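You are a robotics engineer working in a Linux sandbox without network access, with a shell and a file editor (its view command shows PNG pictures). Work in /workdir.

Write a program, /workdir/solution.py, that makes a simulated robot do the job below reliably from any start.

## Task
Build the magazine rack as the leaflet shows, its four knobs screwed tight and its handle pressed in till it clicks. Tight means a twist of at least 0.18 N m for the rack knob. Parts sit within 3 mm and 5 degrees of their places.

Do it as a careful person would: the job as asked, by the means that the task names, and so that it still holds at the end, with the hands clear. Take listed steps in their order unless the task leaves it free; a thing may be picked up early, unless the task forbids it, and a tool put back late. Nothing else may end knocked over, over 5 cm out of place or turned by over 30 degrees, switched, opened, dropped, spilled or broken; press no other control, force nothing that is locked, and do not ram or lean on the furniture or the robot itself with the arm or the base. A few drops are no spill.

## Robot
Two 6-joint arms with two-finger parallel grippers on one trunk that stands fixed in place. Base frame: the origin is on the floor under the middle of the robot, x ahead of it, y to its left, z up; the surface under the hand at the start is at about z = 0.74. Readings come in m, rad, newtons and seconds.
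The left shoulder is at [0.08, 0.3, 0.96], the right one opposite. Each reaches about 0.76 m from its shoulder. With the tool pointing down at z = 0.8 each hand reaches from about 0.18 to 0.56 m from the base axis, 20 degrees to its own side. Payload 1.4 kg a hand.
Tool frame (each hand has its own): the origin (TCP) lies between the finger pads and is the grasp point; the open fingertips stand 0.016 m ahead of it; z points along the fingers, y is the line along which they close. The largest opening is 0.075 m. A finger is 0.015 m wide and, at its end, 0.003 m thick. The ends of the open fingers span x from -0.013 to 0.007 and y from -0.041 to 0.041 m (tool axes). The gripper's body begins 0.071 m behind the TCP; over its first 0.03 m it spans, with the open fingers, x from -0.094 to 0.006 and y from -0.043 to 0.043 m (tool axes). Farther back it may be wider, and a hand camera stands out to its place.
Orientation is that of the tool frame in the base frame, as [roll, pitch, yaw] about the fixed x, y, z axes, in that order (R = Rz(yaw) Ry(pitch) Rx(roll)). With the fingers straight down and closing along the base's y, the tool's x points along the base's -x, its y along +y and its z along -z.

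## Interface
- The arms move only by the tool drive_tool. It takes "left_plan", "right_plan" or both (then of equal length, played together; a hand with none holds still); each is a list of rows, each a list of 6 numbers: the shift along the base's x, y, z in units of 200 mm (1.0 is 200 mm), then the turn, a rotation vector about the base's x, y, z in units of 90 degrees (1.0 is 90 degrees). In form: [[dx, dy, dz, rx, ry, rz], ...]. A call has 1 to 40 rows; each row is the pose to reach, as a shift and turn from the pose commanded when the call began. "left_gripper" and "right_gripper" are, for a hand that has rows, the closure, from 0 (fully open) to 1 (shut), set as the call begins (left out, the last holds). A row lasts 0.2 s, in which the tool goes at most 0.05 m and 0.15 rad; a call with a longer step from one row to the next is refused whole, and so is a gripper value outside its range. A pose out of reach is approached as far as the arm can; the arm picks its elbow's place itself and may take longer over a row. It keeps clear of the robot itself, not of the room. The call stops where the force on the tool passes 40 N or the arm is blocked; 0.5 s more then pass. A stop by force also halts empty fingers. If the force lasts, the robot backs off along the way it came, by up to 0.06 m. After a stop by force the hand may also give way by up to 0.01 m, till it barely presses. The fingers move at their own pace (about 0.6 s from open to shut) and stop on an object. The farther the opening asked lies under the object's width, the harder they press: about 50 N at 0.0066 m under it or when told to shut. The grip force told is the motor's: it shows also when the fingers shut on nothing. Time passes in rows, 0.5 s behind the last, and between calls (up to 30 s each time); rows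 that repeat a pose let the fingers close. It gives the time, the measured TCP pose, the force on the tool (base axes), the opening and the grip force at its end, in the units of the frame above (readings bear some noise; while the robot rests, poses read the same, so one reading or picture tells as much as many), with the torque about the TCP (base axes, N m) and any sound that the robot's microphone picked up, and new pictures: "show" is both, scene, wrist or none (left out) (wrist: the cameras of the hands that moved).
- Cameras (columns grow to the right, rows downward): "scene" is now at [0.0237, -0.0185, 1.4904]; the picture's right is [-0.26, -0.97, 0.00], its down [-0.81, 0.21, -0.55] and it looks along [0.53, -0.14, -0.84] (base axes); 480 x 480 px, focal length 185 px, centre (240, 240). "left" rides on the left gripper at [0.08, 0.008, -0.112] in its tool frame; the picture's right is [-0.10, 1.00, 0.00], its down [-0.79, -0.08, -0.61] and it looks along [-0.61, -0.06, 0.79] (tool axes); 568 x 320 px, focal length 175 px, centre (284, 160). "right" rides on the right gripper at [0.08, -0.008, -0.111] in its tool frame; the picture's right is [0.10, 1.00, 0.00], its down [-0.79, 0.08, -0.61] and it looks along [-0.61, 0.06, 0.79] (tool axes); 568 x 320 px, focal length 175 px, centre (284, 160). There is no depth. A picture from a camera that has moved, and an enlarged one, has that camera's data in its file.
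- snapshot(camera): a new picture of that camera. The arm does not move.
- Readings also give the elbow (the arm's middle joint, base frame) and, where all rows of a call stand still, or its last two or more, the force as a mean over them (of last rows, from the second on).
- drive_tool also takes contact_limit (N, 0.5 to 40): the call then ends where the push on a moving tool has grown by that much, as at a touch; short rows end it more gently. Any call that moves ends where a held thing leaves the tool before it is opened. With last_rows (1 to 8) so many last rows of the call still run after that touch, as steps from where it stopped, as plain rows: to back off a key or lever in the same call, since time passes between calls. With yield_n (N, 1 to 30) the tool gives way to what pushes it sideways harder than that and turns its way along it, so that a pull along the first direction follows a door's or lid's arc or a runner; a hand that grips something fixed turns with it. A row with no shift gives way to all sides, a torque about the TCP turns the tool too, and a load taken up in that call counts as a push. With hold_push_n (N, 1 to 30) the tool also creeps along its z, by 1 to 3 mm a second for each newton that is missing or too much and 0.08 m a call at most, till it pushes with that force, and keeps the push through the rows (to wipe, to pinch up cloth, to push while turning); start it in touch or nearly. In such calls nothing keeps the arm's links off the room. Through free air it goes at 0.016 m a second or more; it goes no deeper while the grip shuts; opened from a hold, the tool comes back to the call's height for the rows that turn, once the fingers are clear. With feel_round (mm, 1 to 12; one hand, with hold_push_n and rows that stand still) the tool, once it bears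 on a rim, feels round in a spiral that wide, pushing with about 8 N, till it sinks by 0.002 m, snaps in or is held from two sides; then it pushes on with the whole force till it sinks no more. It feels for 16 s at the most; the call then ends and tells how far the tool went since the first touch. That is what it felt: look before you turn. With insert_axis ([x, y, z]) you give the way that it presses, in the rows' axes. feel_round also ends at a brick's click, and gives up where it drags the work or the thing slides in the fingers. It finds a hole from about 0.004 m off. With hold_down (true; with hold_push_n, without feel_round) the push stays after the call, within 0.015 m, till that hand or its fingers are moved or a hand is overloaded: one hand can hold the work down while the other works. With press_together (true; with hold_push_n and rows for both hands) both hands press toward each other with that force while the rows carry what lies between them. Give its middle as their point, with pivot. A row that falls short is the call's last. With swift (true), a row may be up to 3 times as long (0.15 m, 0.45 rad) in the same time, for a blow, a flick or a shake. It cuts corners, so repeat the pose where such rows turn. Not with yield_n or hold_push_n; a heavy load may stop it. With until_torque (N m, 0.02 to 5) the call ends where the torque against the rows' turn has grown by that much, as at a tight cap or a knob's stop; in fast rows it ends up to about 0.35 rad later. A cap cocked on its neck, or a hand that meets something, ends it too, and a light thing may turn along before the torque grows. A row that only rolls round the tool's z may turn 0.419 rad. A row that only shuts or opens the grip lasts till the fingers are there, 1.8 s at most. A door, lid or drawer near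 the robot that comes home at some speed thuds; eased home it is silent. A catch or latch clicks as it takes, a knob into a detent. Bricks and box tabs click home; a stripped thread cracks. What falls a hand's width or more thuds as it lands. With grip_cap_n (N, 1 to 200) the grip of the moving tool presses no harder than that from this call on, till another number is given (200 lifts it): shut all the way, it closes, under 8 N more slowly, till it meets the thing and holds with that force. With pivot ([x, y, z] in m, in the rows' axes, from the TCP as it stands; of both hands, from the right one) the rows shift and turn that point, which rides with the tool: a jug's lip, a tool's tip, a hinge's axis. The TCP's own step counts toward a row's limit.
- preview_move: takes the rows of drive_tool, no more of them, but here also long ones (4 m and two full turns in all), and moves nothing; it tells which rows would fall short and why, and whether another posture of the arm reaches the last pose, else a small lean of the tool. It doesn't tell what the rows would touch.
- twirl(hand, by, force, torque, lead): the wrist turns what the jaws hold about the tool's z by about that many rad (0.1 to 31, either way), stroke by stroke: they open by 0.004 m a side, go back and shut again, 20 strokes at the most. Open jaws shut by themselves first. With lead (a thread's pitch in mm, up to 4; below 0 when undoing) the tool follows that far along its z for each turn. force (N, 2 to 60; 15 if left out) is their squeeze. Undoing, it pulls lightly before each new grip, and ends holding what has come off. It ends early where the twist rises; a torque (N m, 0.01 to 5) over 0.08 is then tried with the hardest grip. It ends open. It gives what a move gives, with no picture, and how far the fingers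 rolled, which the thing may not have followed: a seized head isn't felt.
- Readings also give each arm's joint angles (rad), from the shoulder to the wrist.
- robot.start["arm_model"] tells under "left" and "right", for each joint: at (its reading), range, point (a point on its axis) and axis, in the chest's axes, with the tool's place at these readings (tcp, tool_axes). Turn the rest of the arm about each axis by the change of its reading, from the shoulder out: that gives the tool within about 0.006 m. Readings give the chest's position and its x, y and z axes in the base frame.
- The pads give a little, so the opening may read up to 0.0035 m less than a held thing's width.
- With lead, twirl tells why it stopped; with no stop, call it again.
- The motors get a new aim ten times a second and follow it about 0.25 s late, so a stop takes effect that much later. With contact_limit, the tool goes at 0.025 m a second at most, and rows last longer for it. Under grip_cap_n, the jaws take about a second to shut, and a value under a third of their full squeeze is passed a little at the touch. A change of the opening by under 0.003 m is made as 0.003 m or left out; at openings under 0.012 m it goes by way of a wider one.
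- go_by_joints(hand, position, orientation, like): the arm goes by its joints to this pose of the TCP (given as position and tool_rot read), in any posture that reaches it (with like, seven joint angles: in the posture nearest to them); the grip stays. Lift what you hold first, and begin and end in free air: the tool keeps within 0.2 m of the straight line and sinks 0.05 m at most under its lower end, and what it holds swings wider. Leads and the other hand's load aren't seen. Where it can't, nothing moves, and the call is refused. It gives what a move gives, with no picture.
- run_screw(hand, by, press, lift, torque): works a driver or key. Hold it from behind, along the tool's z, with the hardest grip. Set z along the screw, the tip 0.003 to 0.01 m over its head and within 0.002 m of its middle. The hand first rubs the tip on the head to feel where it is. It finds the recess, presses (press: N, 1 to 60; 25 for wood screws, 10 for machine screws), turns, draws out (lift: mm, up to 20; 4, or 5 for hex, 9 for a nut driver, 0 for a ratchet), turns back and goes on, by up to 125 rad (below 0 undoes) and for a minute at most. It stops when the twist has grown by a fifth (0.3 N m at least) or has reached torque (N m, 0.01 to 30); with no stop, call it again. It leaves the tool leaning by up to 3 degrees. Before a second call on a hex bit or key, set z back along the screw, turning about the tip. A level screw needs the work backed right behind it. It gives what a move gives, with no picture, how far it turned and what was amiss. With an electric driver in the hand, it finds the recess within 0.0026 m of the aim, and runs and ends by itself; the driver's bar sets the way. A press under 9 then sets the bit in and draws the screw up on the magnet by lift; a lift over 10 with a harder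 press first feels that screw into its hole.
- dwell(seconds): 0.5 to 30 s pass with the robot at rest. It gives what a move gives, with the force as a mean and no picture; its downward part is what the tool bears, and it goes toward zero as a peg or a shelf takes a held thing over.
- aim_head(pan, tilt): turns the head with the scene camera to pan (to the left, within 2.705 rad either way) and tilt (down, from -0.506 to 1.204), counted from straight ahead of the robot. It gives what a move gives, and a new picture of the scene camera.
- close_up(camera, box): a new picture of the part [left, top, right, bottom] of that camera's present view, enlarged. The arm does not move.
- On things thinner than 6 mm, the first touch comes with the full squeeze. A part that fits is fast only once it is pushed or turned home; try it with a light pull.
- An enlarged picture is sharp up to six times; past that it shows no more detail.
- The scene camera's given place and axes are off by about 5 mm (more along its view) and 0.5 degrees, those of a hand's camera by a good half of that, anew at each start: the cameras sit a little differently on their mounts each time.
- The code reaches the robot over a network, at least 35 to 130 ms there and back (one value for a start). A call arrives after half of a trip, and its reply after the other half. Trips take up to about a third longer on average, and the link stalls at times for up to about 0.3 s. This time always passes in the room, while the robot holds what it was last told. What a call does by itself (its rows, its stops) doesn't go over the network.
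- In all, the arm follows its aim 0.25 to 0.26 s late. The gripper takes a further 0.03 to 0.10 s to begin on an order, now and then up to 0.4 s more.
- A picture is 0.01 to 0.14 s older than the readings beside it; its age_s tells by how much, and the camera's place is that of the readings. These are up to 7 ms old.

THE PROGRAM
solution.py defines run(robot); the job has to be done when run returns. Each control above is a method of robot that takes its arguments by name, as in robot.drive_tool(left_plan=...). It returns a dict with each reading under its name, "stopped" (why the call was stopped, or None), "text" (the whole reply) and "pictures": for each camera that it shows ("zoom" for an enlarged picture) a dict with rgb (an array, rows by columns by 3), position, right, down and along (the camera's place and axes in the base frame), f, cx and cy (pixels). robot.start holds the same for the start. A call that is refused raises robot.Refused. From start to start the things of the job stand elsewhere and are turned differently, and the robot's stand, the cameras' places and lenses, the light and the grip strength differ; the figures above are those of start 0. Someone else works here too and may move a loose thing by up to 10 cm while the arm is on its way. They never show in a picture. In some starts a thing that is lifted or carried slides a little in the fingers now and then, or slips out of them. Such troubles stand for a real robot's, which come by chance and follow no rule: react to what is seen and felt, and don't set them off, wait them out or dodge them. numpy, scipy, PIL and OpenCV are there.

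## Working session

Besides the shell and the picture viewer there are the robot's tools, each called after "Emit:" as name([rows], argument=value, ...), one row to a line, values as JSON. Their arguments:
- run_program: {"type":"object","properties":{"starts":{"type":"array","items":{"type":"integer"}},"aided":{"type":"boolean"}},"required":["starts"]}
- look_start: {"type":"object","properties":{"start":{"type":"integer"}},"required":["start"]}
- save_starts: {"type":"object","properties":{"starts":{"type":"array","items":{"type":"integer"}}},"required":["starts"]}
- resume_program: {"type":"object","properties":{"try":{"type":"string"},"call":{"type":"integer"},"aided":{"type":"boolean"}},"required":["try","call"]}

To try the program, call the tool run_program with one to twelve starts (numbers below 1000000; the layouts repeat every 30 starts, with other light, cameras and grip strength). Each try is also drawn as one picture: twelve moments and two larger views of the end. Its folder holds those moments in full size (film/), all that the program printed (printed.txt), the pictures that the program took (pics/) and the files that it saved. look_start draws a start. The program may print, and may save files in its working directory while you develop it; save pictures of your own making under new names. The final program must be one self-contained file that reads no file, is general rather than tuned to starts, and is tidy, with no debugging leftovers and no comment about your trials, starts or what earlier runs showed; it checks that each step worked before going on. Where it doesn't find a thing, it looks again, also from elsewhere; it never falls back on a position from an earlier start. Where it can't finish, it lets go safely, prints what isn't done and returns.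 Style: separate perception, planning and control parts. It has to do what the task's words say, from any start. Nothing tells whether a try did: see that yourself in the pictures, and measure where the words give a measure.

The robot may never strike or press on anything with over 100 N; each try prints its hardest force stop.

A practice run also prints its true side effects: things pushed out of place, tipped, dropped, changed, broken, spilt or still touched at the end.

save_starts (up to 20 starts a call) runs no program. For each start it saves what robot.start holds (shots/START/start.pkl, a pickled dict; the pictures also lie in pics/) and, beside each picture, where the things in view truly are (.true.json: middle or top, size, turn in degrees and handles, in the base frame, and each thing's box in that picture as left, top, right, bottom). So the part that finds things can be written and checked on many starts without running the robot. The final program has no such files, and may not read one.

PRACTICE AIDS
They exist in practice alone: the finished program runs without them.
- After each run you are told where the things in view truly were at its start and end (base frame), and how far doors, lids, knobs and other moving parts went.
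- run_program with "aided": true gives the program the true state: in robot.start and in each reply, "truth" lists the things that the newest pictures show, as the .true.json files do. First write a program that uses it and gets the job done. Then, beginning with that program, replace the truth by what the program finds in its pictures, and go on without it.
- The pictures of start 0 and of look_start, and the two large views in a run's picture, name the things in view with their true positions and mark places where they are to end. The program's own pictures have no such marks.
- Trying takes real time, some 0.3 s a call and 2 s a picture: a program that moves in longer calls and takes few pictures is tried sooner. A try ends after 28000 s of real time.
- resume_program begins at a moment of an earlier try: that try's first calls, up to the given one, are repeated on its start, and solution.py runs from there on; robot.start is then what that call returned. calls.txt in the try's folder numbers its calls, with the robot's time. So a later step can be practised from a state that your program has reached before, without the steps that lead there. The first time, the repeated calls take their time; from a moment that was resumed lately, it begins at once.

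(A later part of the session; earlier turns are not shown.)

View /workdir/pics/m1.png

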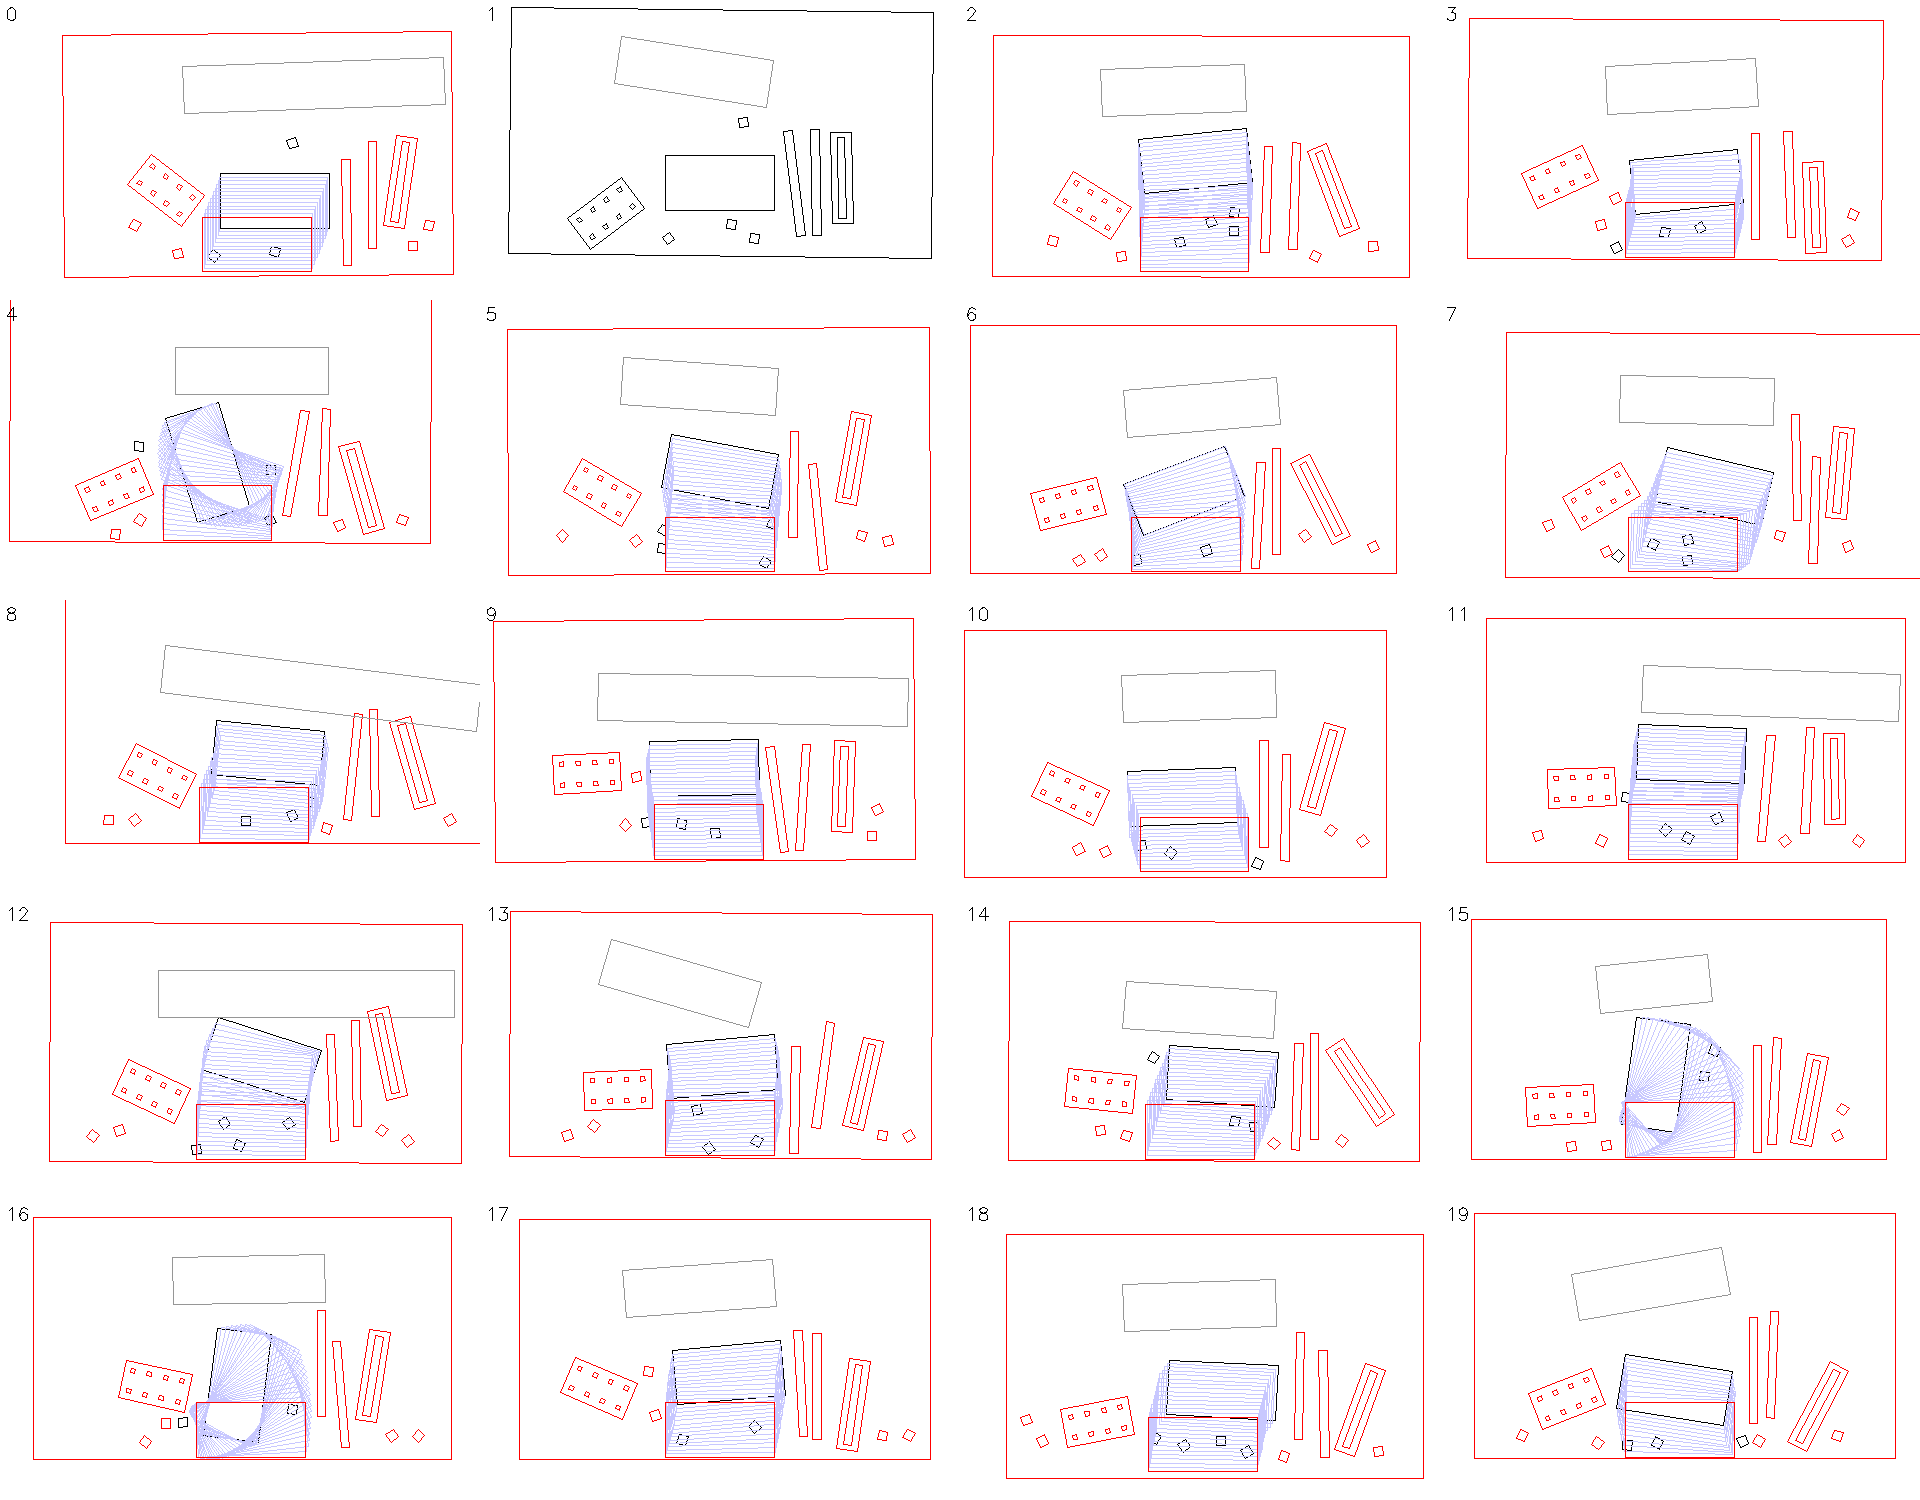

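```bash
cd /workdir && ls -la . src exp runs && cat src/p1_model.py
```

```text
.:
total 64
drwxr-xr-x  8 agent agent 4096 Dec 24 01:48 .
drwxr-xr-x 22 root  root  4096 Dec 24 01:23 ..
-rw-r--r--  1 agent agent  905 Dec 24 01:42 dev.py
-rw-r--r--  1 agent agent  496 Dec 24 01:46 ed.py
drwxr-xr-x  2 agent agent 4096 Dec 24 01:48 exp
-rw-r--r--  1 agent agent 1010 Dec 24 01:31 kin.py
-rw-r--r--  1 agent agent 1911 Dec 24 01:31 lay.py
-rw-r--r--  1 agent agent 1317 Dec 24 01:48 layouts.py
-rw-r--r--  1 agent agent  560 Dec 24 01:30 mont.py
drwxr-xr-x  2 agent agent 4096 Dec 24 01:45 pics
-rwxr-xr-x  1 agent agent  103 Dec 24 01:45 py
drwxr-xr-x 10 agent agent 4096 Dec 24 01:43 runs
drwxr-xr-x 22 agent agent 4096 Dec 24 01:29 shots
-rw-r--r--  1 agent agent 2870 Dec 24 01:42 solution.py
drwxr-xr-x  2 agent agent 4096 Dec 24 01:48 src
drwxr-xr-x  3 agent agent 4096 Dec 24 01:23 start0

exp:
total 60
drwxr-xr-x 2 agent agent 4096 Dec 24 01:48 .
drwxr-xr-x 8 agent agent 4096 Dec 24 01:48 ..
-rw-r--r-- 1 agent agent 1838 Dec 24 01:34 a1.py
-rw-r--r-- 1 agent agent 4722 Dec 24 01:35 a2.py
-rw-r--r-- 1 agent agent  968 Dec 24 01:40 a3.py
-rw-r--r-- 1 agent agent 1424 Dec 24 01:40 a4.py
-rw-r--r-- 1 agent agent 1637 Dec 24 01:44 a5.py
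-rw-r--r-- 1 agent agent 2761 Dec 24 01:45 a6.py
-rw-r--r-- 1 agent agent 2083 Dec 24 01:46 a7.py
-rw-r--r-- 1 agent agent 1653 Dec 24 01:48 a8.py
-rw-r--r-- 1 agent agent 1142 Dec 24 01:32 e1.py
-rw-r--r-- 1 agent agent 2542 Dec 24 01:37 e2.py
-rw-r--r-- 1 agent agent 1377 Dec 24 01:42 e3.py
-rw-r--r-- 1 agent agent 1493 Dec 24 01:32 lib0.py

runs:
total 40
drwxr-xr-x 10 agent agent 4096 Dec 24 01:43 .
drwxr-xr-x  8 agent agent 4096 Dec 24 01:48 ..
drwxr-xr-x  4 agent agent 4096 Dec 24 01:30 002_start0
drwxr-xr-x  4 agent agent 4096 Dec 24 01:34 003_start0
drwxr-xr-x  4 agent agent 4096 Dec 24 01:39 004_start0
drwxr-xr-x  4 agent agent 4096 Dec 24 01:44 005_start12
drwxr-xr-x  4 agent agent 4096 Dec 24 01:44 005_start15
drwxr-xr-x  4 agent agent 4096 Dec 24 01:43 005_start4
drwxr-xr-x  4 agent agent 4096 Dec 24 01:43 005_start5
drwxr-xr-x  4 agent agent 4096 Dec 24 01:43 005_start8

src:
total 80
drwxr-xr-x 2 agent agent  4096 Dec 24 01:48 .
drwxr-xr-x 8 agent agent  4096 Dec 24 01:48 ..
-rw-r--r-- 1 agent agent 17017 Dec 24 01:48 p1_model.py
-rw-r--r-- 1 agent agent 14630 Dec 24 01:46 p2_fit.py
-rw-r--r-- 1 agent agent 14739 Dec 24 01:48 p3_map.py
-rw-r--r-- 1 agent agent 16605 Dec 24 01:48 p4_plan.py
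"""Builds the magazine rack: base, eight spindles, two rails, four knobs, handle.

The file has five parts:
  MODELS      shapes of the parts and of the hands, and the arms' kinematics
  PERCEPTION  finds the things by colour and fits their outlines in the pictures
  PLANNING    chooses grips, places and paths that are in reach and clear
  CONTROL     drives the arms, correcting their readings by what the cameras show
  JOB         the leaflet's steps, each checked before the next

Poses are 4 x 4 matrices, twists are (shift, rotation vector), units are m, rad and N.
"""
import itertools

import cv2
import numpy as np
from scipy.sparse.csgraph import dijkstra
from scipy.spatial import ConvexHull
from scipy.spatial.distance import cdist
from scipy.spatial.transform import Rotation

# =============================================================================
# MODELS
# =============================================================================

MM = 0.001
DEG = np.pi / 180
UP = np.array([0.0, 0.0, 1.0])
TABLE_Z = 0.74


class Trouble(Exception):
    """A step did not work; it may be tried again."""


def shift(x=0.0, y=0.0, z=0.0):
    pose = np.eye(4)
    pose[:3, 3] = x, y, z
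    return pose


def turn(x=0.0, y=0.0, z=0.0):
    pose = np.eye(4)
    pose[:3, :3] = cv2.Rodrigues(np.array([x, y, z], float))[0]
    return pose


def inverse(pose):
    return np.linalg.inv(pose)


def apply(pose, points):
    return np.asarray(points, float) @ pose[:3, :3].T + pose[:3, 3]


def from_twist(twist):
    return shift(*twist[:3]) @ turn(*twist[3:])


def to_twist(pose):
    return np.r_[pose[:3, 3], Rotation.from_matrix(pose[:3, :3]).as_rotvec()]


def difference(start, end):
    """The shift and turn, in base axes, that lead from one pose to another."""
    return np.r_[end[:3, 3] - start[:3, 3], to_twist(end @ inverse(start))[3:]]


def displaced(pose, twist):
    """The pose shifted and turned about its own origin, in base axes."""
    return shift(*(pose[:3, 3] + twist[:3])) @ turn(*twist[3:]) @ shift(*-pose[:3, 3]) @ pose


def on_table(x, y, yaw=0.0):
    return shift(x, y, TABLE_Z) @ turn(z=yaw)


def yaw_of(pose):
    return np.arctan2(pose[1, 0], pose[0, 0])


def lean_of(pose):
    return np.arccos(np.clip(pose[2, 2], -1, 1))


def wrap(angle, period=2 * np.pi):
    return (angle + period / 2) % period - period / 2


def norm(vectors):
    return np.linalg.norm(vectors, axis=-1)


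def unit(vectors):
    return vectors / np.maximum(norm(vectors), 1e-12)[..., None]


class Solid:
    """A convex piece of one material."""

    def __init__(self, corners, material):
        self.corners = np.asarray(corners, float)
        self.material = material
        hull = ConvexHull(self.corners)
        faces = hull.equations
        self.planes = np.unique(faces.round(7) + 0.0, axis=0)
        points, steps, owners, sides = [], [], [], []
        for i, neighbours in enumerate(hull.neighbors):
            for k, j in enumerate(neighbours):
                if j > i and faces[i, :3] @ faces[j, :3] < 0.9999:
                    a, b = self.corners[np.delete(hull.simplices[i], k)]
                    count = int(np.ceil(norm(b - a) / (1.5 * MM)))
                    points.append(a + np.outer(np.arange(count) + 0.5, b - a) / count)
                    steps.append(np.tile((b - a) / count, (count, 1)))
                    owners.append(np.full(count, len(sides)))
                    sides.append([faces[i], faces[j]])
        self.edge_points, self.edge_steps = np.vstack(points), np.vstack(steps)
        self.edge_owners, self.edge_sides = np.concatenate(owners), np.array(sides)
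        self.middle = self.corners.mean(0)

    def outline(self, eye):
        """Points on the silhouette seen from the eye, and the steps between them."""
        facing = self.edge_sides @ np.r_[eye, 1] > 0
        chosen = (facing[:, 0] != facing[:, 1])[self.edge_owners]
        return self.edge_points[chosen], self.edge_steps[chosen]

    def depths(self, eye, rays):
        """How far along each ray the solid begins; infinite where it is missed."""
        slope = rays @ self.planes[:, :3].T + 1e-12
        crossing = -(self.planes @ np.r_[eye, 1]) / slope
        near = np.where(slope < 0, crossing, -np.inf).max(1)
        far = np.where(slope > 0, crossing, np.inf).min(1)
        return np.where((near < far) & (near > 0), near, np.inf)


GREEN, WALNUT, BEECH, BRASS, BLUE, BLACK, HOLE, WHITE, UNKNOWN = range(9)


def block(low, high, material):
    return Solid(list(itertools.product(*zip(low, high))), material)


def lathe(profile, material, pose=np.eye(4), facets=20):
    """A body of revolution about z from (height, radius) pairs."""
    angles = np.arange(facets) * 2 * np.pi / facets
    return Solid(apply(pose, [(r * np.cos(a), r * np.sin(a), z) for z, r in profile for a in angles]), material)


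def rod(start, end, radius, material, facets=20):
    along = np.subtract(end, start)
    axis = unit(np.cross(UP, along)) * np.arccos(unit(along)[2])
    return lathe([(0, radius), (norm(along), radius)], material, shift(*start) @ turn(*axis), facets)


def hole(x, y, z, radius):
    return rod((x, y, z), (x, y, z + 0.05 * MM), radius, HOLE)


def slab(size, material):
    return block((-size[0] / 2, -size[1] / 2, 0), (size[0] / 2, size[1] / 2, size[2]), material)


def beads_along(start, end, radius):
    """Spheres (x, y, z, radius) that stand for a rod when paths are checked."""
    count = int(norm(np.subtract(end, start)) / (10 * MM)) + 2
    return np.c_[np.linspace(start, end, count), np.full(count, radius)]


def beads_over(size):
    """Spheres that stand for the top of a slab."""
    radius = 10 * MM
    xs, ys = (np.linspace(radius - s / 2, s / 2 - radius, int(s / (15 * MM)) + 1) for s in size[:2])
    return np.array([(x, y, size[2] - radius, radius + MM) for x in xs for y in ys])


class Shape:
    """Solids for the cameras, beads for path checks, and the footprint on the table."""

    def __init__(self, solids, beads=(), size=None):
        self.solids = list(solids)
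        self.beads = np.vstack([np.zeros((0, 4)), *beads])
        self.size = size


class Body:
    """A frame, with or without a shape, that may ride on another."""

    def __init__(self, name, shape=None, pose=np.eye(4), parent=None):
        self.name, self.shape, self.local, self.parent = name, shape, pose, parent

    @property
    def pose(self):
        return self.local if self.parent is None else self.parent.pose @ self.local

    @property
    def place(self):
        return self.pose[:3, 3]

    def put(self, pose, parent=None):
        self.local = pose if parent is None else inverse(parent.pose) @ pose
        self.parent = parent

    def rides_on(self, other):
        return self is other or (self.parent is not None and self.parent.rides_on(other))

    def beads(self, pose=None):
        beads = self.shape.beads
        return np.c_[apply(self.pose if pose is None else pose, beads[:, :3]), beads[:, 3]]


# ---- The kit. Each part has its origin under its middle and x along its length.

BASE_SIZE = (0.310, 0.156, 0.022)
RAIL_SIZE = (0.304, 0.024, 0.020)
TRAY_SIZE = (0.194, 0.110, 0.032)
STAND_SIZE = (0.260, 0.060, 0.046)
KNOB_SIZE = (0.026, 0.026, 0.022)
ROW_Y, POST_X, LEG_X = 0.058, 0.135, 0.110
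POST_TOP, STUD_TOP, POST_WIDTH = 0.136, 0.166, 0.016
SPINDLE_LENGTH, SPINDLE_WIDTH = 0.140, 0.012
GRIP_HEIGHT, GRIP_WIDTH = 0.220, 0.022
POSTS = [(x, y) for x in (-POST_X, POST_X) for y in (-ROW_Y, ROW_Y)]
SPINDLE_HOLES = [(x, y) for x in (-0.081, -0.027, 0.027, 0.081) for y in (-ROW_Y, ROW_Y)]
TRAY_HOLES = [(x, y) for x in (-0.072, -0.024, 0.024, 0.072) for y in (-0.030, 0.030)]
TRAY_FLOOR, STAND_FLOOR = 0.007, 0.006


def base_shape():
    top = BASE_SIZE[2]
    solids, beads = [slab(BASE_SIZE, WALNUT)], [beads_over(BASE_SIZE)]
    solids += [hole(x, y, top, 5.9 * MM) for x, y in SPINDLE_HOLES]
    solids += [hole(x, 0, top, 5.0 * MM) for x in (-LEG_X, LEG_X)]
    for x, y in POSTS:
        stud = [(POST_TOP, 3 * MM), (STUD_TOP - MM, 3 * MM), (STUD_TOP, 2 * MM)]
        solids += [rod((x, y, top), (x, y, POST_TOP), POST_WIDTH / 2, WALNUT), lathe(stud, BRASS, shift(x, y), 12)]
        beads += [beads_along((x, y, top), (x, y, POST_TOP - 4 * MM), POST_WIDTH / 2),
                  beads_along((x, y, POST_TOP), (x, y, STUD_TOP - 3 * MM), 3 * MM)]
    return Shape(solids, beads, BASE_SIZE)


def handle_shape():
    radius, bend, half_grip = 5 * MM, 0.030, 0.055
    ends = (-half_grip, 0, GRIP_HEIGHT), (half_grip, 0, GRIP_HEIGHT)
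    solids, beads = [rod(*ends, GRIP_WIDTH / 2, WALNUT)], [beads_along(*ends, GRIP_WIDTH / 2)]
    for side in (-1, 1):
        arc = [(side * (LEG_X - bend + bend * np.cos(a)), 0, GRIP_HEIGHT - bend + bend * np.sin(a))
               for a in np.linspace(0, np.pi / 2, 5)]
        line = [(side * LEG_X, 0, 0), *arc, (side * half_grip, 0, GRIP_HEIGHT)]
        solids += [rod(a, b, radius, BRASS, 16) for a, b in zip(line, line[1:])]
        line[0] = (side * LEG_X, 0, radius)
        beads += [beads_along(a, b, radius) for a, b in zip(line, line[1:])]
    return Shape(solids, beads, (2 * (LEG_X + radius), GRIP_WIDTH, GRIP_HEIGHT + GRIP_WIDTH / 2))


BASE = base_shape()
HANDLE = handle_shape()
RAIL = Shape([slab(RAIL_SIZE, WALNUT)] + [hole(x, 0, RAIL_SIZE[2], 3.4 * MM) for x in (-POST_X, POST_X)],
             [beads_over(RAIL_SIZE)], RAIL_SIZE)
TRAY = Shape([slab(TRAY_SIZE, BLUE)], [beads_over(TRAY_SIZE)], TRAY_SIZE)
STAND = Shape([slab(STAND_SIZE, BLUE)], [beads_over(STAND_SIZE)], STAND_SIZE)
SPINDLE = Shape([lathe(np.array([(0, 4), (3.5, 6), (136.5, 6), (140, 4)]) * MM, BEECH)],
                [beads_along((0, 0, 6 * MM), (0, 0, SPINDLE_LENGTH - 6 * MM), 6 * MM)],
                (SPINDLE_WIDTH, SPINDLE_WIDTH, SPINDLE_LENGTH))
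KNOB = Shape([lathe(np.array([(0, 12), (3, 13.2), (16, 13.2), (22, 10)]) * MM, BRASS)],
             [[(0, 0, 10 * MM, 14 * MM)]], KNOB_SIZE)

# ---- The hand, in its tool frame.

MAX_OPENING = 0.075
FINGERTIP = 0.016
# Cuts through a finger: z, the x of its far edge and its thickness; the near edge is straight.
FINGER_CUTS = np.array([(16, -4.8, 2.8), (3, -16.4, 5.2), (-10.5, -25.1, 7.6), (-51, -48.5, 24.6), (-80, -66, 26)]) * MM
FINGER_EDGE = 6.4 * MM
# The housing, the wrist, the camera and the camera's bracket, by opposite corners.
HAND_BLOCKS = np.array([[(-94, -43, -101), (6, 43, -66)], [(-94, -33, -200), (-10, 33, -101)],
                        [(70, -24, -140), (106, 24, -102)], [(-10, -14, -145), (70, 14, -112)]]) * MM


def finger_shape(side):
    cuts = [[(x, side * y, z) for x in (far, FINGER_EDGE) for y in (0, thick)] for z, far, thick in FINGER_CUTS]
    return Shape(Solid(a + b, BLACK) for a, b in zip(cuts, cuts[1:]))


def tool_pose(place, heading, tilt):
    """The tool leaning from straight down toward a heading; its camera is on the side it comes from."""
    return shift(*place) @ turn(z=heading) @ turn(y=np.pi - tilt)


class Kinematics:
    """One arm: yaw, shoulder, elbow, wrist pitch, wrist yaw and roll."""

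    OFFSET, UPPER, FORE, CROOK, LINK = 0.020, 0.264, 0.2522, 0.240, 0.074
    WRIST = np.array([-0.042, 0.0, -0.1668])
    LOW = np.array([-2.5, -1.536, 0.35, -1.536, -1.536, -2.059])
    HIGH = np.array([2.5, 2.059, 3.054, 1.536, 1.536, 2.059])

    def __init__(self, foot):
        self.foot = np.asarray(foot, float)

    def heading_to(self, place):
        return np.arctan2(place[1] - self.foot[1], place[0] - self.foot[0])

    def joints(self, pose):
        """The joint angles for a tool pose, whatever their limits; the arm is straight where it falls short."""
        wrist = apply(pose, self.WRIST) - self.foot
        yaw = np.arctan2(wrist[1], wrist[0])
        m = (turn(z=-yaw) @ pose)[:3, :3] * (-1, 1, -1)
        pitch, side, roll = np.arctan2(m[0, 2], m[2, 2]), -np.arcsin(np.clip(m[1, 2], -1, 1)), np.arctan2(*m[1, :2])
        out = np.hypot(*wrist[:2]) - self.OFFSET + self.LINK * np.sin(pitch)
        up = wrist[2] + self.LINK * np.cos(pitch)
        cosine = (out ** 2 + up ** 2 - self.UPPER ** 2 - self.FORE ** 2) / (2 * self.UPPER * self.FORE)
        bend = np.arccos(np.clip(cosine, -1, 1))
        shoulder = np.arctan2(out, up) - np.arctan2(self.FORE * np.sin(bend), self.UPPER + self.FORE * np.cos(bend))
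        elbow = bend + self.CROOK
        return np.array([yaw, shoulder, elbow, pitch + np.pi - shoulder - elbow, side, roll])

    def margin(self, pose):
        """How far the joints stay from their limits; below zero the pose is out of reach."""
        joints = self.joints(pose)
        room = np.minimum(joints - self.LOW, self.HIGH - joints)
        return (room * (1, 1, 0.4, 1, 1, 1)).min()

    def links(self, joints):
        """The frames of the upper arm, the forearm, the wrist link and the tool."""
        upper = shift(*self.foot) @ turn(z=joints[0]) @ shift(x=self.OFFSET) @ turn(y=joints[1])
        fore = upper @ shift(z=self.UPPER) @ turn(y=joints[2] - self.CROOK)
        link = fore @ shift(z=self.FORE) @ turn(y=joints[3] + self.CROOK)
        tool = link @ shift(z=self.LINK) @ turn(x=-joints[4]) @ turn(z=-joints[5]) @ shift(*-self.WRIST)
        return upper, fore, link, tool

    def jacobian(self, joints):
        """The tool's twist, in its own axes, for each radian of each joint."""
        back = inverse(self.links(joints)[3])
        return np.array([to_twist(back @ self.links(joints + step)[3]) for step in np.eye(6) * 1e-4]).T / 1e-4


class Hand:
    """An arm as the cameras see it: the tool frame and all that moves with it."""

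    def __init__(self, side, foot):
        self.side = side
        self.kinematics = Kinematics(foot)
        self.tool = Body(side + " hand", Shape(block(*corners, UNKNOWN) for corners in HAND_BLOCKS))
        self.camera = Body(side, parent=self.tool)
        self.fingers = [Body("finger", finger_shape(sign), parent=self.tool) for sign in (-1, 1)]
        lengths = (Kinematics.UPPER, Kinematics.FORE, Kinematics.LINK)
        self.limbs = [Body("limb", Shape([rod((0, 0, -0.04), (0, 0, length + 0.035), 0.05, UNKNOWN, 8)]))
                      for length in lengths]
        self.opening = MAX_OPENING
        self.load = None

    def set(self, pose, opening):
        self.tool.local, self.opening = pose, opening
        for finger, sign in zip(self.fingers, (-1, 1)):
            finger.local = shift(y=sign * opening / 2)
        for limb, frame in zip(self.limbs, self.kinematics.links(self.kinematics.joints(pose))):
            limb.local = frame

    def bodies(self):
        return [self.tool] + self.fingers + self.limbs

    def beads(self):
        """The arm as an obstacle to the other one."""
        line = [limb.place for limb in self.limbs] + list(apply(self.tool.pose, [Kinematics.WRIST, (-0.02, 0, -0.03)]))
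        return np.vstack([beads_along(a, b, 0.055)[::3] for a, b in zip(line, line[1:])]
                         + [np.r_[self.camera.place, 0.035]])


# The front edge of the plate that the arms stand on, and the head's pole.
TRUNK_BEADS = np.vstack([beads_along((0.14, -0.42, 0.875), (0.14, 0.42, 0.875), 0.025),
                         beads_along((0, 0, 0.9), (0, 0, 1.5), 0.04)[::2]])


class World:
    """What is known of the room. A body that has not been found is listed as missing."""

    def __init__(self, hands):
        self.hands = hands
        self.table, self.leaflet = Body("table"), Body("leaflet")
        self.base, self.tray, self.stand = Body("base", BASE), Body("spindle tray", TRAY), Body("handle stand", STAND)
        self.spindles = [Body("spindle", SPINDLE, shift(x, y, TRAY_FLOOR), self.tray) for x, y in TRAY_HOLES]
        self.rails = [Body("rail", RAIL) for _ in range(2)]
        self.knobs = [Body("knob", KNOB) for _ in POSTS]
        self.handle = Body("handle", HANDLE, shift(z=STAND_FLOOR), self.stand)
        self.kit = [self.base, self.stand, self.tray, self.handle, *self.rails, *self.spindles, *self.knobs]
        self.missing = [body for body in [self.table, self.leaflet, *self.kit] if body.parent is None]

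    def known(self, body):
        return not any(body.rides_on(lost) for lost in self.missing)

    def things(self, on=None):
        """The known parts and holders, or those of them that ride on one frame."""
        return [body for body in self.kit if self.known(body) and (on is None or body.rides_on(on))]

    def scenery(self):
        fixed = [body for body in (self.table, self.leaflet) if self.known(body)]
        return self.things() + fixed + [body for hand in self.hands.values() for body in hand.bodies()]

    def obstacles(self, hand=None, but=()):
        """Beads of all that a hand has to keep clear of."""
        bodies = [b for b in self.things() if b not in but and not (hand and b.rides_on(hand.tool))]
        bodies += [self.leaflet] * self.known(self.leaflet)
        bodies += [other for other in self.hands.values() if hand and other is not hand]
        return np.vstack([TRUNK_BEADS] + [body.beads() for body in bodies])
```

```bash
cd /workdir && cat src/p2_fit.py
```

```text
# =============================================================================
# PERCEPTION
# =============================================================================

# Colours as log(R/G), log(B/G) and log(G), less those of the table top, scaled by their usual spread.
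COLOUR_SCALE = np.array([1 / 0.05, 1 / 0.08, 1 / 0.4], np.float32)
COLOURS = COLOUR_SCALE * np.array([
    (0.00, 0.00, 0.0),  # GREEN
    (0.42, -0.02, -0.4),  # WALNUT
    (0.31, -0.12, 0.3),  # BEECH
    (0.31, -0.55, -0.1),  # BRASS
    (0.04, 0.22, -0.15),  # BLUE
    (0.15, 0.17, -0.6),  # BLACK
    (0.53, -0.12, -1.7),  # HOLE
    (0.15, 0.17, 0.5),  # WHITE
    (0.15, 0.17, 0.0),  # UNKNOWN
], np.float32)


def colour_features(rgb):
    logs = np.log(rgb + np.float32(6))
    return np.stack([logs[..., 0] - logs[..., 1], logs[..., 2] - logs[..., 1], logs[..., 1]], -1) * COLOUR_SCALE


def table_colour(rgb):
    """The commonest green of a picture."""
    features = colour_features(rgb[::4, ::4]).reshape(-1, 3)
    red, blue = (features[:, :2] / COLOUR_SCALE[:2]).T
    greenness = np.minimum(-red, -blue)
    greens = features[greenness >= min(0.65 * np.percentile(greenness, 97), greenness.max())]
    return np.median(greens, 0)


def pick(image, pixels):
    """The image at an array (n, m, 2) of fractional pixels."""
    return cv2.remap(image, pixels.astype(np.float32), None, cv2.INTER_LINEAR, borderMode=cv2.BORDER_REPLICATE)


def camera_pose(picture):
    """Where the robot believes the camera of a picture to be."""
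    u, _, vt = np.linalg.svd(np.array([picture["right"], picture["down"], picture["along"]]).T)
    pose = shift(*picture["position"])
    pose[:3, :3] = u @ vt
    return pose


class View:
    """A picture and the camera frame that took it."""

    def __init__(self, picture, camera):
        self.camera = camera
        self.rgb = cv2.GaussianBlur(np.asarray(picture["rgb"], np.float32), (0, 0), 0.7)
        self.focal = picture["f"]
        self.centre = np.array([picture["cx"], picture["cy"]]) - 0.5
        self.size = np.array(self.rgb.shape[1::-1])
        self.balance = table_colour(self.rgb)

    def features(self, rgb):
        return colour_features(rgb) - self.balance

    def project(self, points):
        """Pixels and depths of points in the base frame."""
        local = apply(inverse(self.camera.pose), points)
        return local[..., :2] / np.maximum(local[..., 2:], 1e-3) * self.focal + self.centre, local[..., 2]

    def rays(self, pixels):
        """Base frame directions of unit depth through pixels."""
        return np.c_[(pixels - self.centre) / self.focal, np.ones(len(pixels))] @ self.camera.pose[:3, :3].T

    def shows(self, pixels, border=4):
        return ((pixels > border) & (pixels < self.size - 1 - border)).all(-1)

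    def flow(self, points):
        """Pixels moved for each metre that points move: (n, 2, 3)."""
        pixels, depth = self.project(points)
        axes = self.camera.pose[:3, :3].T
        return (self.focal * axes[:2] - (pixels - self.centre)[:, :, None] * axes[2]) / depth[:, None, None]

    def cast(self, pixels, bodies):
        """The depth and material that the model puts at each pixel."""
        depth, material = np.full(len(pixels), np.inf), np.full(len(pixels), UNKNOWN)
        rays = np.c_[(pixels - self.centre) / self.focal, np.ones(len(pixels))]
        for body in bodies:
            seen_from = inverse(body.pose) @ self.camera.pose
            eye, axes = seen_from[:3, 3], seen_from[:3, :3]
            for solid in body.shape.solids:
                corners = (solid.corners - eye) @ axes
                flat = corners[:, :2] / np.maximum(corners[:, 2:], 1e-6)
                near = np.flatnonzero(((rays[:, :2] >= flat.min(0)) & (rays[:, :2] <= flat.max(0))).all(1)
                                      | (corners[:, 2].min() < 0 < corners[:, 2].max()))
                if len(near):
                    hit = solid.depths(eye, rays[near] @ axes.T)
                    first = hit < depth[near]
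                    depth[near[first]], material[near[first]] = hit[first], solid.material
        return depth, material


class Outline:
    """Points along the edges that some bodies should show in a view, with the colour step across each."""

    SPACING = 5.0

    def __init__(self, view, bodies, scenery):
        self.view, self.bodies = view, bodies
        rows = [np.zeros((0, 8))]
        for number, body in enumerate(bodies):
            pose = body.pose
            eye = apply(inverse(pose), view.camera.place)
            for solid in body.shape.solids:
                local, steps = solid.outline(eye)
                inward = unit(solid.middle - local) * 1e-4
                (pixels, ahead, inside), depth = view.project(apply(pose, [local, local + steps, local + inward]))
                length = norm(ahead - pixels) * (view.shows(pixels) & (depth[0] > 0.03))
                spacing = np.clip(length.sum() / 24, self.SPACING / 2.5, 2 * self.SPACING)
                chosen = np.diff(np.r_[0, np.cumsum(length) // spacing]) > 0
                normal = unit(ahead - pixels)[:, ::-1] * (1, -1)
                normal *= np.sign(((pixels - inside) * normal).sum(1))[:, None]
                rows.append(np.c_[local, normal, depth[0], np.tile((number, solid.material), (len(local), 1))][chosen])
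        rows = np.vstack(rows)
        self.local, self.normal, self.owner = rows[:, :3], rows[:, 3:5], rows[:, 6].astype(int)
        depth, own = rows[:, 5], rows[:, 7].astype(int)
        pixels = view.project(self.points())[0]
        found, material = view.cast(np.vstack([pixels - self.normal, pixels + 2.5 * self.normal]), scenery)
        (inner_depth, outer_depth), (inner, outer) = np.split(found, 2), np.split(material, 2)
        slack = 3 * MM + 8 * depth / view.focal
        keep = (inner == own) & (outer != own) & (np.minimum(inner_depth, outer_depth) > depth - slack)
        self.local, self.normal, self.owner = self.local[keep], self.normal[keep], self.owner[keep]
        self.inner, self.outer = own[keep], outer[keep]
        self.matched = np.zeros(len(self.owner), bool)

    def points(self):
        points = np.zeros_like(self.local)
        for number, body in enumerate(self.bodies):
            points[self.owner == number] = apply(body.pose, self.local[self.owner == number])
        return points

    def motion(self, freedoms):
        """Pixels of the points, and their motion (n, 2, k) for each free parameter."""
        points = self.points()
        flow, columns = self.view.flow(points), []
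        for frame, spread in freedoms.items():
            sign = np.array([int(body.rides_on(frame)) - self.view.camera.rides_on(frame) for body in self.bodies])
            axes = frame.pose[:3, :3]
            twist = np.concatenate([flow @ axes, np.cross((points - frame.place)[:, None], flow) @ axes], 2)
            columns.append(twist @ spread * sign[self.owner, None, None])
        return self.view.project(points)[0], np.concatenate(columns, 2)

    def contrast(self, inside, outside, chosen=slice(None)):
        """Colour steps (trials, n, 3) as a share of the expected ones; before an unknown ground any step counts."""
        own = COLOURS[self.inner[chosen]]
        step = own - COLOURS[self.outer[chosen]]
        known = np.einsum("tnc,nc->tn", inside - outside, step / (step ** 2).sum(1, keepdims=True))
        return np.where(self.outer[chosen] == UNKNOWN, (norm(outside - own) - norm(inside - own)) / 3, known)

    def agreement(self, features, pixels, reach, chosen):
        """How well each trial set of pixels (trials, n, 2) lies on the expected edges."""
        offset = self.normal[chosen] * reach
        shares = self.contrast(pick(features, pixels - offset), pick(features, pixels + offset), chosen)
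        return np.clip(shares, -0.3, 0.8).sum(1)

    def search(self, pixels, reach):
        """The distance along each normal to the picture's edge, and whether there is one."""
        ticks = np.arange(-2 * np.ceil(reach) - 7, 2 * np.ceil(reach) + 8) / 2
        rgb = pick(self.view.rgb, pixels[:, None] + self.normal[:, None] * ticks[:, None])
        features = self.view.features(rgb).transpose(1, 0, 2)
        hue_error = norm(features[:-8, :, :2] - COLOURS[self.inner, :2])
        plausible = hue_error < np.where(np.isin(self.inner, (BRASS, HOLE)), 7.0, 3.5)
        score = (self.contrast(features[:-8], features[8:]) * plausible).T
        ticks, rows = ticks[4:-4], np.arange(len(pixels))
        slope = norm(rgb[:, 2:-6] - rgb[:, 6:-2])
        best = (np.minimum(score, 1.2) * np.sqrt(slope) * np.exp(-0.3 * (ticks / reach) ** 2)).argmax(1)
        peak = (slope * (abs(np.arange(len(ticks)) - best[:, None]) <= 2)).argmax(1).clip(1, len(ticks) - 2)
        before, at, after = (slope[rows, peak + k] for k in (-1, 0, 1))
        offset = ticks[peak] + 0.25 * np.clip((before - after) / np.minimum(before - 2 * at + after, -1e-6), -2, 2)
        return offset, (score[rows, best] > 0.3) & (at > 3) & (abs(offset) <= reach)


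def freedom(shifts=0.0, turns=0.0):
    """How far a frame may be off, as standard deviations along and about its own axes."""
    spread = np.diag(np.r_[np.broadcast_to(shifts, 3), np.broadcast_to(turns, 3)])
    return spread[:, spread.any(0)]


def carried_over(spread, pose):
    """The spread of a frame, as that of another which has the given pose in it."""
    axes = pose[:3, :3].T
    return np.vstack([axes @ (spread[:3] + np.cross(spread[3:].T, pose[:3, 3]).T), axes @ spread[3:]])


def sliding(body, shifts, turns):
    """The freedom of a body to slide and spin on a level surface."""
    return carried_over(freedom((shifts, shifts, 0), (0, 0, turns)), shift(*-body.place) @ body.pose)


class Fit:
    """Moves the free frames, each within its spread, till the outlines of the bodies lie on the pictures' edges."""

    EDGE_NOISE = 1.0

    def __init__(self, views, bodies, scenery, freedoms):
        self.views, self.bodies, self.scenery, self.freedoms = views, bodies, scenery, freedoms
        self.origins = {frame: frame.local for frame in freedoms}
        ends = np.cumsum([spread.shape[1] for spread in freedoms.values()])
        self.slots = {frame: slice(end - freedoms[frame].shape[1], end) for frame, end in zip(freedoms, ends)}
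        self.values, self.covariance = np.zeros(ends[-1]), np.eye(ends[-1])
        self.random = np.random.default_rng(0)
        self._trace()
        for frame in freedoms:
            self._seek(frame)
        for reaches in ((5, 4), (3, 2.5, 2, 2)):
            self._trace()
            for reach in reaches:
                self._refine(reach)

    def _trace(self):
        outlines = [Outline(view, self.bodies, self.scenery) for view in self.views]
        self.outlines = [outline for outline in outlines if len(outline.owner)]

    def _set(self, values):
        self.values = values
        for frame, spread in self.freedoms.items():
            frame.local = self.origins[frame] @ from_twist(spread @ values[self.slots[frame]])

    def _seek(self, frame):
        """Random search for one frame, from blurred pictures to sharp ones."""
        later = list(self.freedoms)[list(self.freedoms).index(frame) + 1:]
        parts = []
        for outline in self.outlines:
            pixels, motion = outline.motion({frame: self.freedoms[frame]})
            chosen = np.flatnonzero(motion.any((1, 2)))
            if len(chosen) > 5 and not any(outline.view.camera.rides_on(other) for other in later):
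                chosen = chosen[::len(chosen) // 200 + 1]
                parts.append((outline, chosen, pixels[chosen], motion[chosen], outline.view.features(outline.view.rgb)))
        count = self.freedoms[frame].shape[1]
        mean, scatter = np.zeros(count), 1.3 * np.eye(count)
        for _ in range(9 if parts else 0):
            trials = mean + self.random.normal(size=(400, count)) @ scatter.T
            scores, widest = -0.5 * (trials ** 2).sum(1), 0
            for outline, chosen, pixels, motion, features in parts:
                spread = np.sqrt(((motion @ scatter) ** 2).sum((1, 2)).mean() / 2)
                blur, widest = np.clip(0.4 * spread, 1, 8), max(widest, spread)
                moved = pixels + (motion @ trials.T).transpose(2, 0, 1)
                scores += outline.agreement(cv2.GaussianBlur(features, (0, 0), blur), moved, 1 + blur, chosen)
            best = trials[np.argsort(-scores)[:30]]
            mean = best[:15].mean(0)
            scatter = np.linalg.cholesky((best - mean).T @ (best - mean) / len(best) + 0.05 * scatter @ scatter.T)
            if widest < 2.5:
                break
        values = self.values.copy()
        values[self.slots[frame]] = mean
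        self._set(values)

    def _refine(self, reach):
        """One robust least squares step toward the edges within reach."""
        slopes, offsets = [np.zeros((0, len(self.values)))], [np.zeros(0)]
        for outline in self.outlines:
            pixels, motion = outline.motion(self.freedoms)
            offset, found = outline.search(pixels, reach)
            outline.matched = found & (abs(offset) < 1.5)
            slopes.append(np.einsum("nc,nck->nk", outline.normal, motion)[found])
            offsets.append(offset[found])
        slopes, offsets, step = np.vstack(slopes), np.concatenate(offsets), np.zeros(len(self.values))
        for scale in (reach, reach / 2, reach / 3, reach / 4):
            weighted = slopes.T / (1 + ((offsets - slopes @ step) / scale) ** 2) / self.EDGE_NOISE ** 2
            self.covariance = np.linalg.inv(weighted @ slopes + np.eye(len(step)))
            step = self.covariance @ (weighted @ offsets - self.values)
        self._set(self.values + step)

    def undo(self):
        self._set(np.zeros_like(self.values))

    def result(self, frame):
        """The twist by which a frame was moved, and its covariance."""
        spread, slot = self.freedoms[frame], self.slots[frame]
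        return spread @ self.values[slot], spread @ self.covariance[slot, slot] @ spread.T

    def counts(self, bodies=None, view=None):
        """How many outline points were found in the pictures, and how many were expected."""
        numbers = [k for k, body in enumerate(self.bodies) if bodies is None or body in bodies]
        marks = [o.matched[np.isin(o.owner, numbers)] for o in self.outlines if view in (None, o.view)]
        return sum(int(m.sum()) for m in marks), sum(len(m) for m in marks)

    def share(self, bodies=None, view=None):
        found, expected = self.counts(bodies, view)
        return found / max(expected, 12)
```

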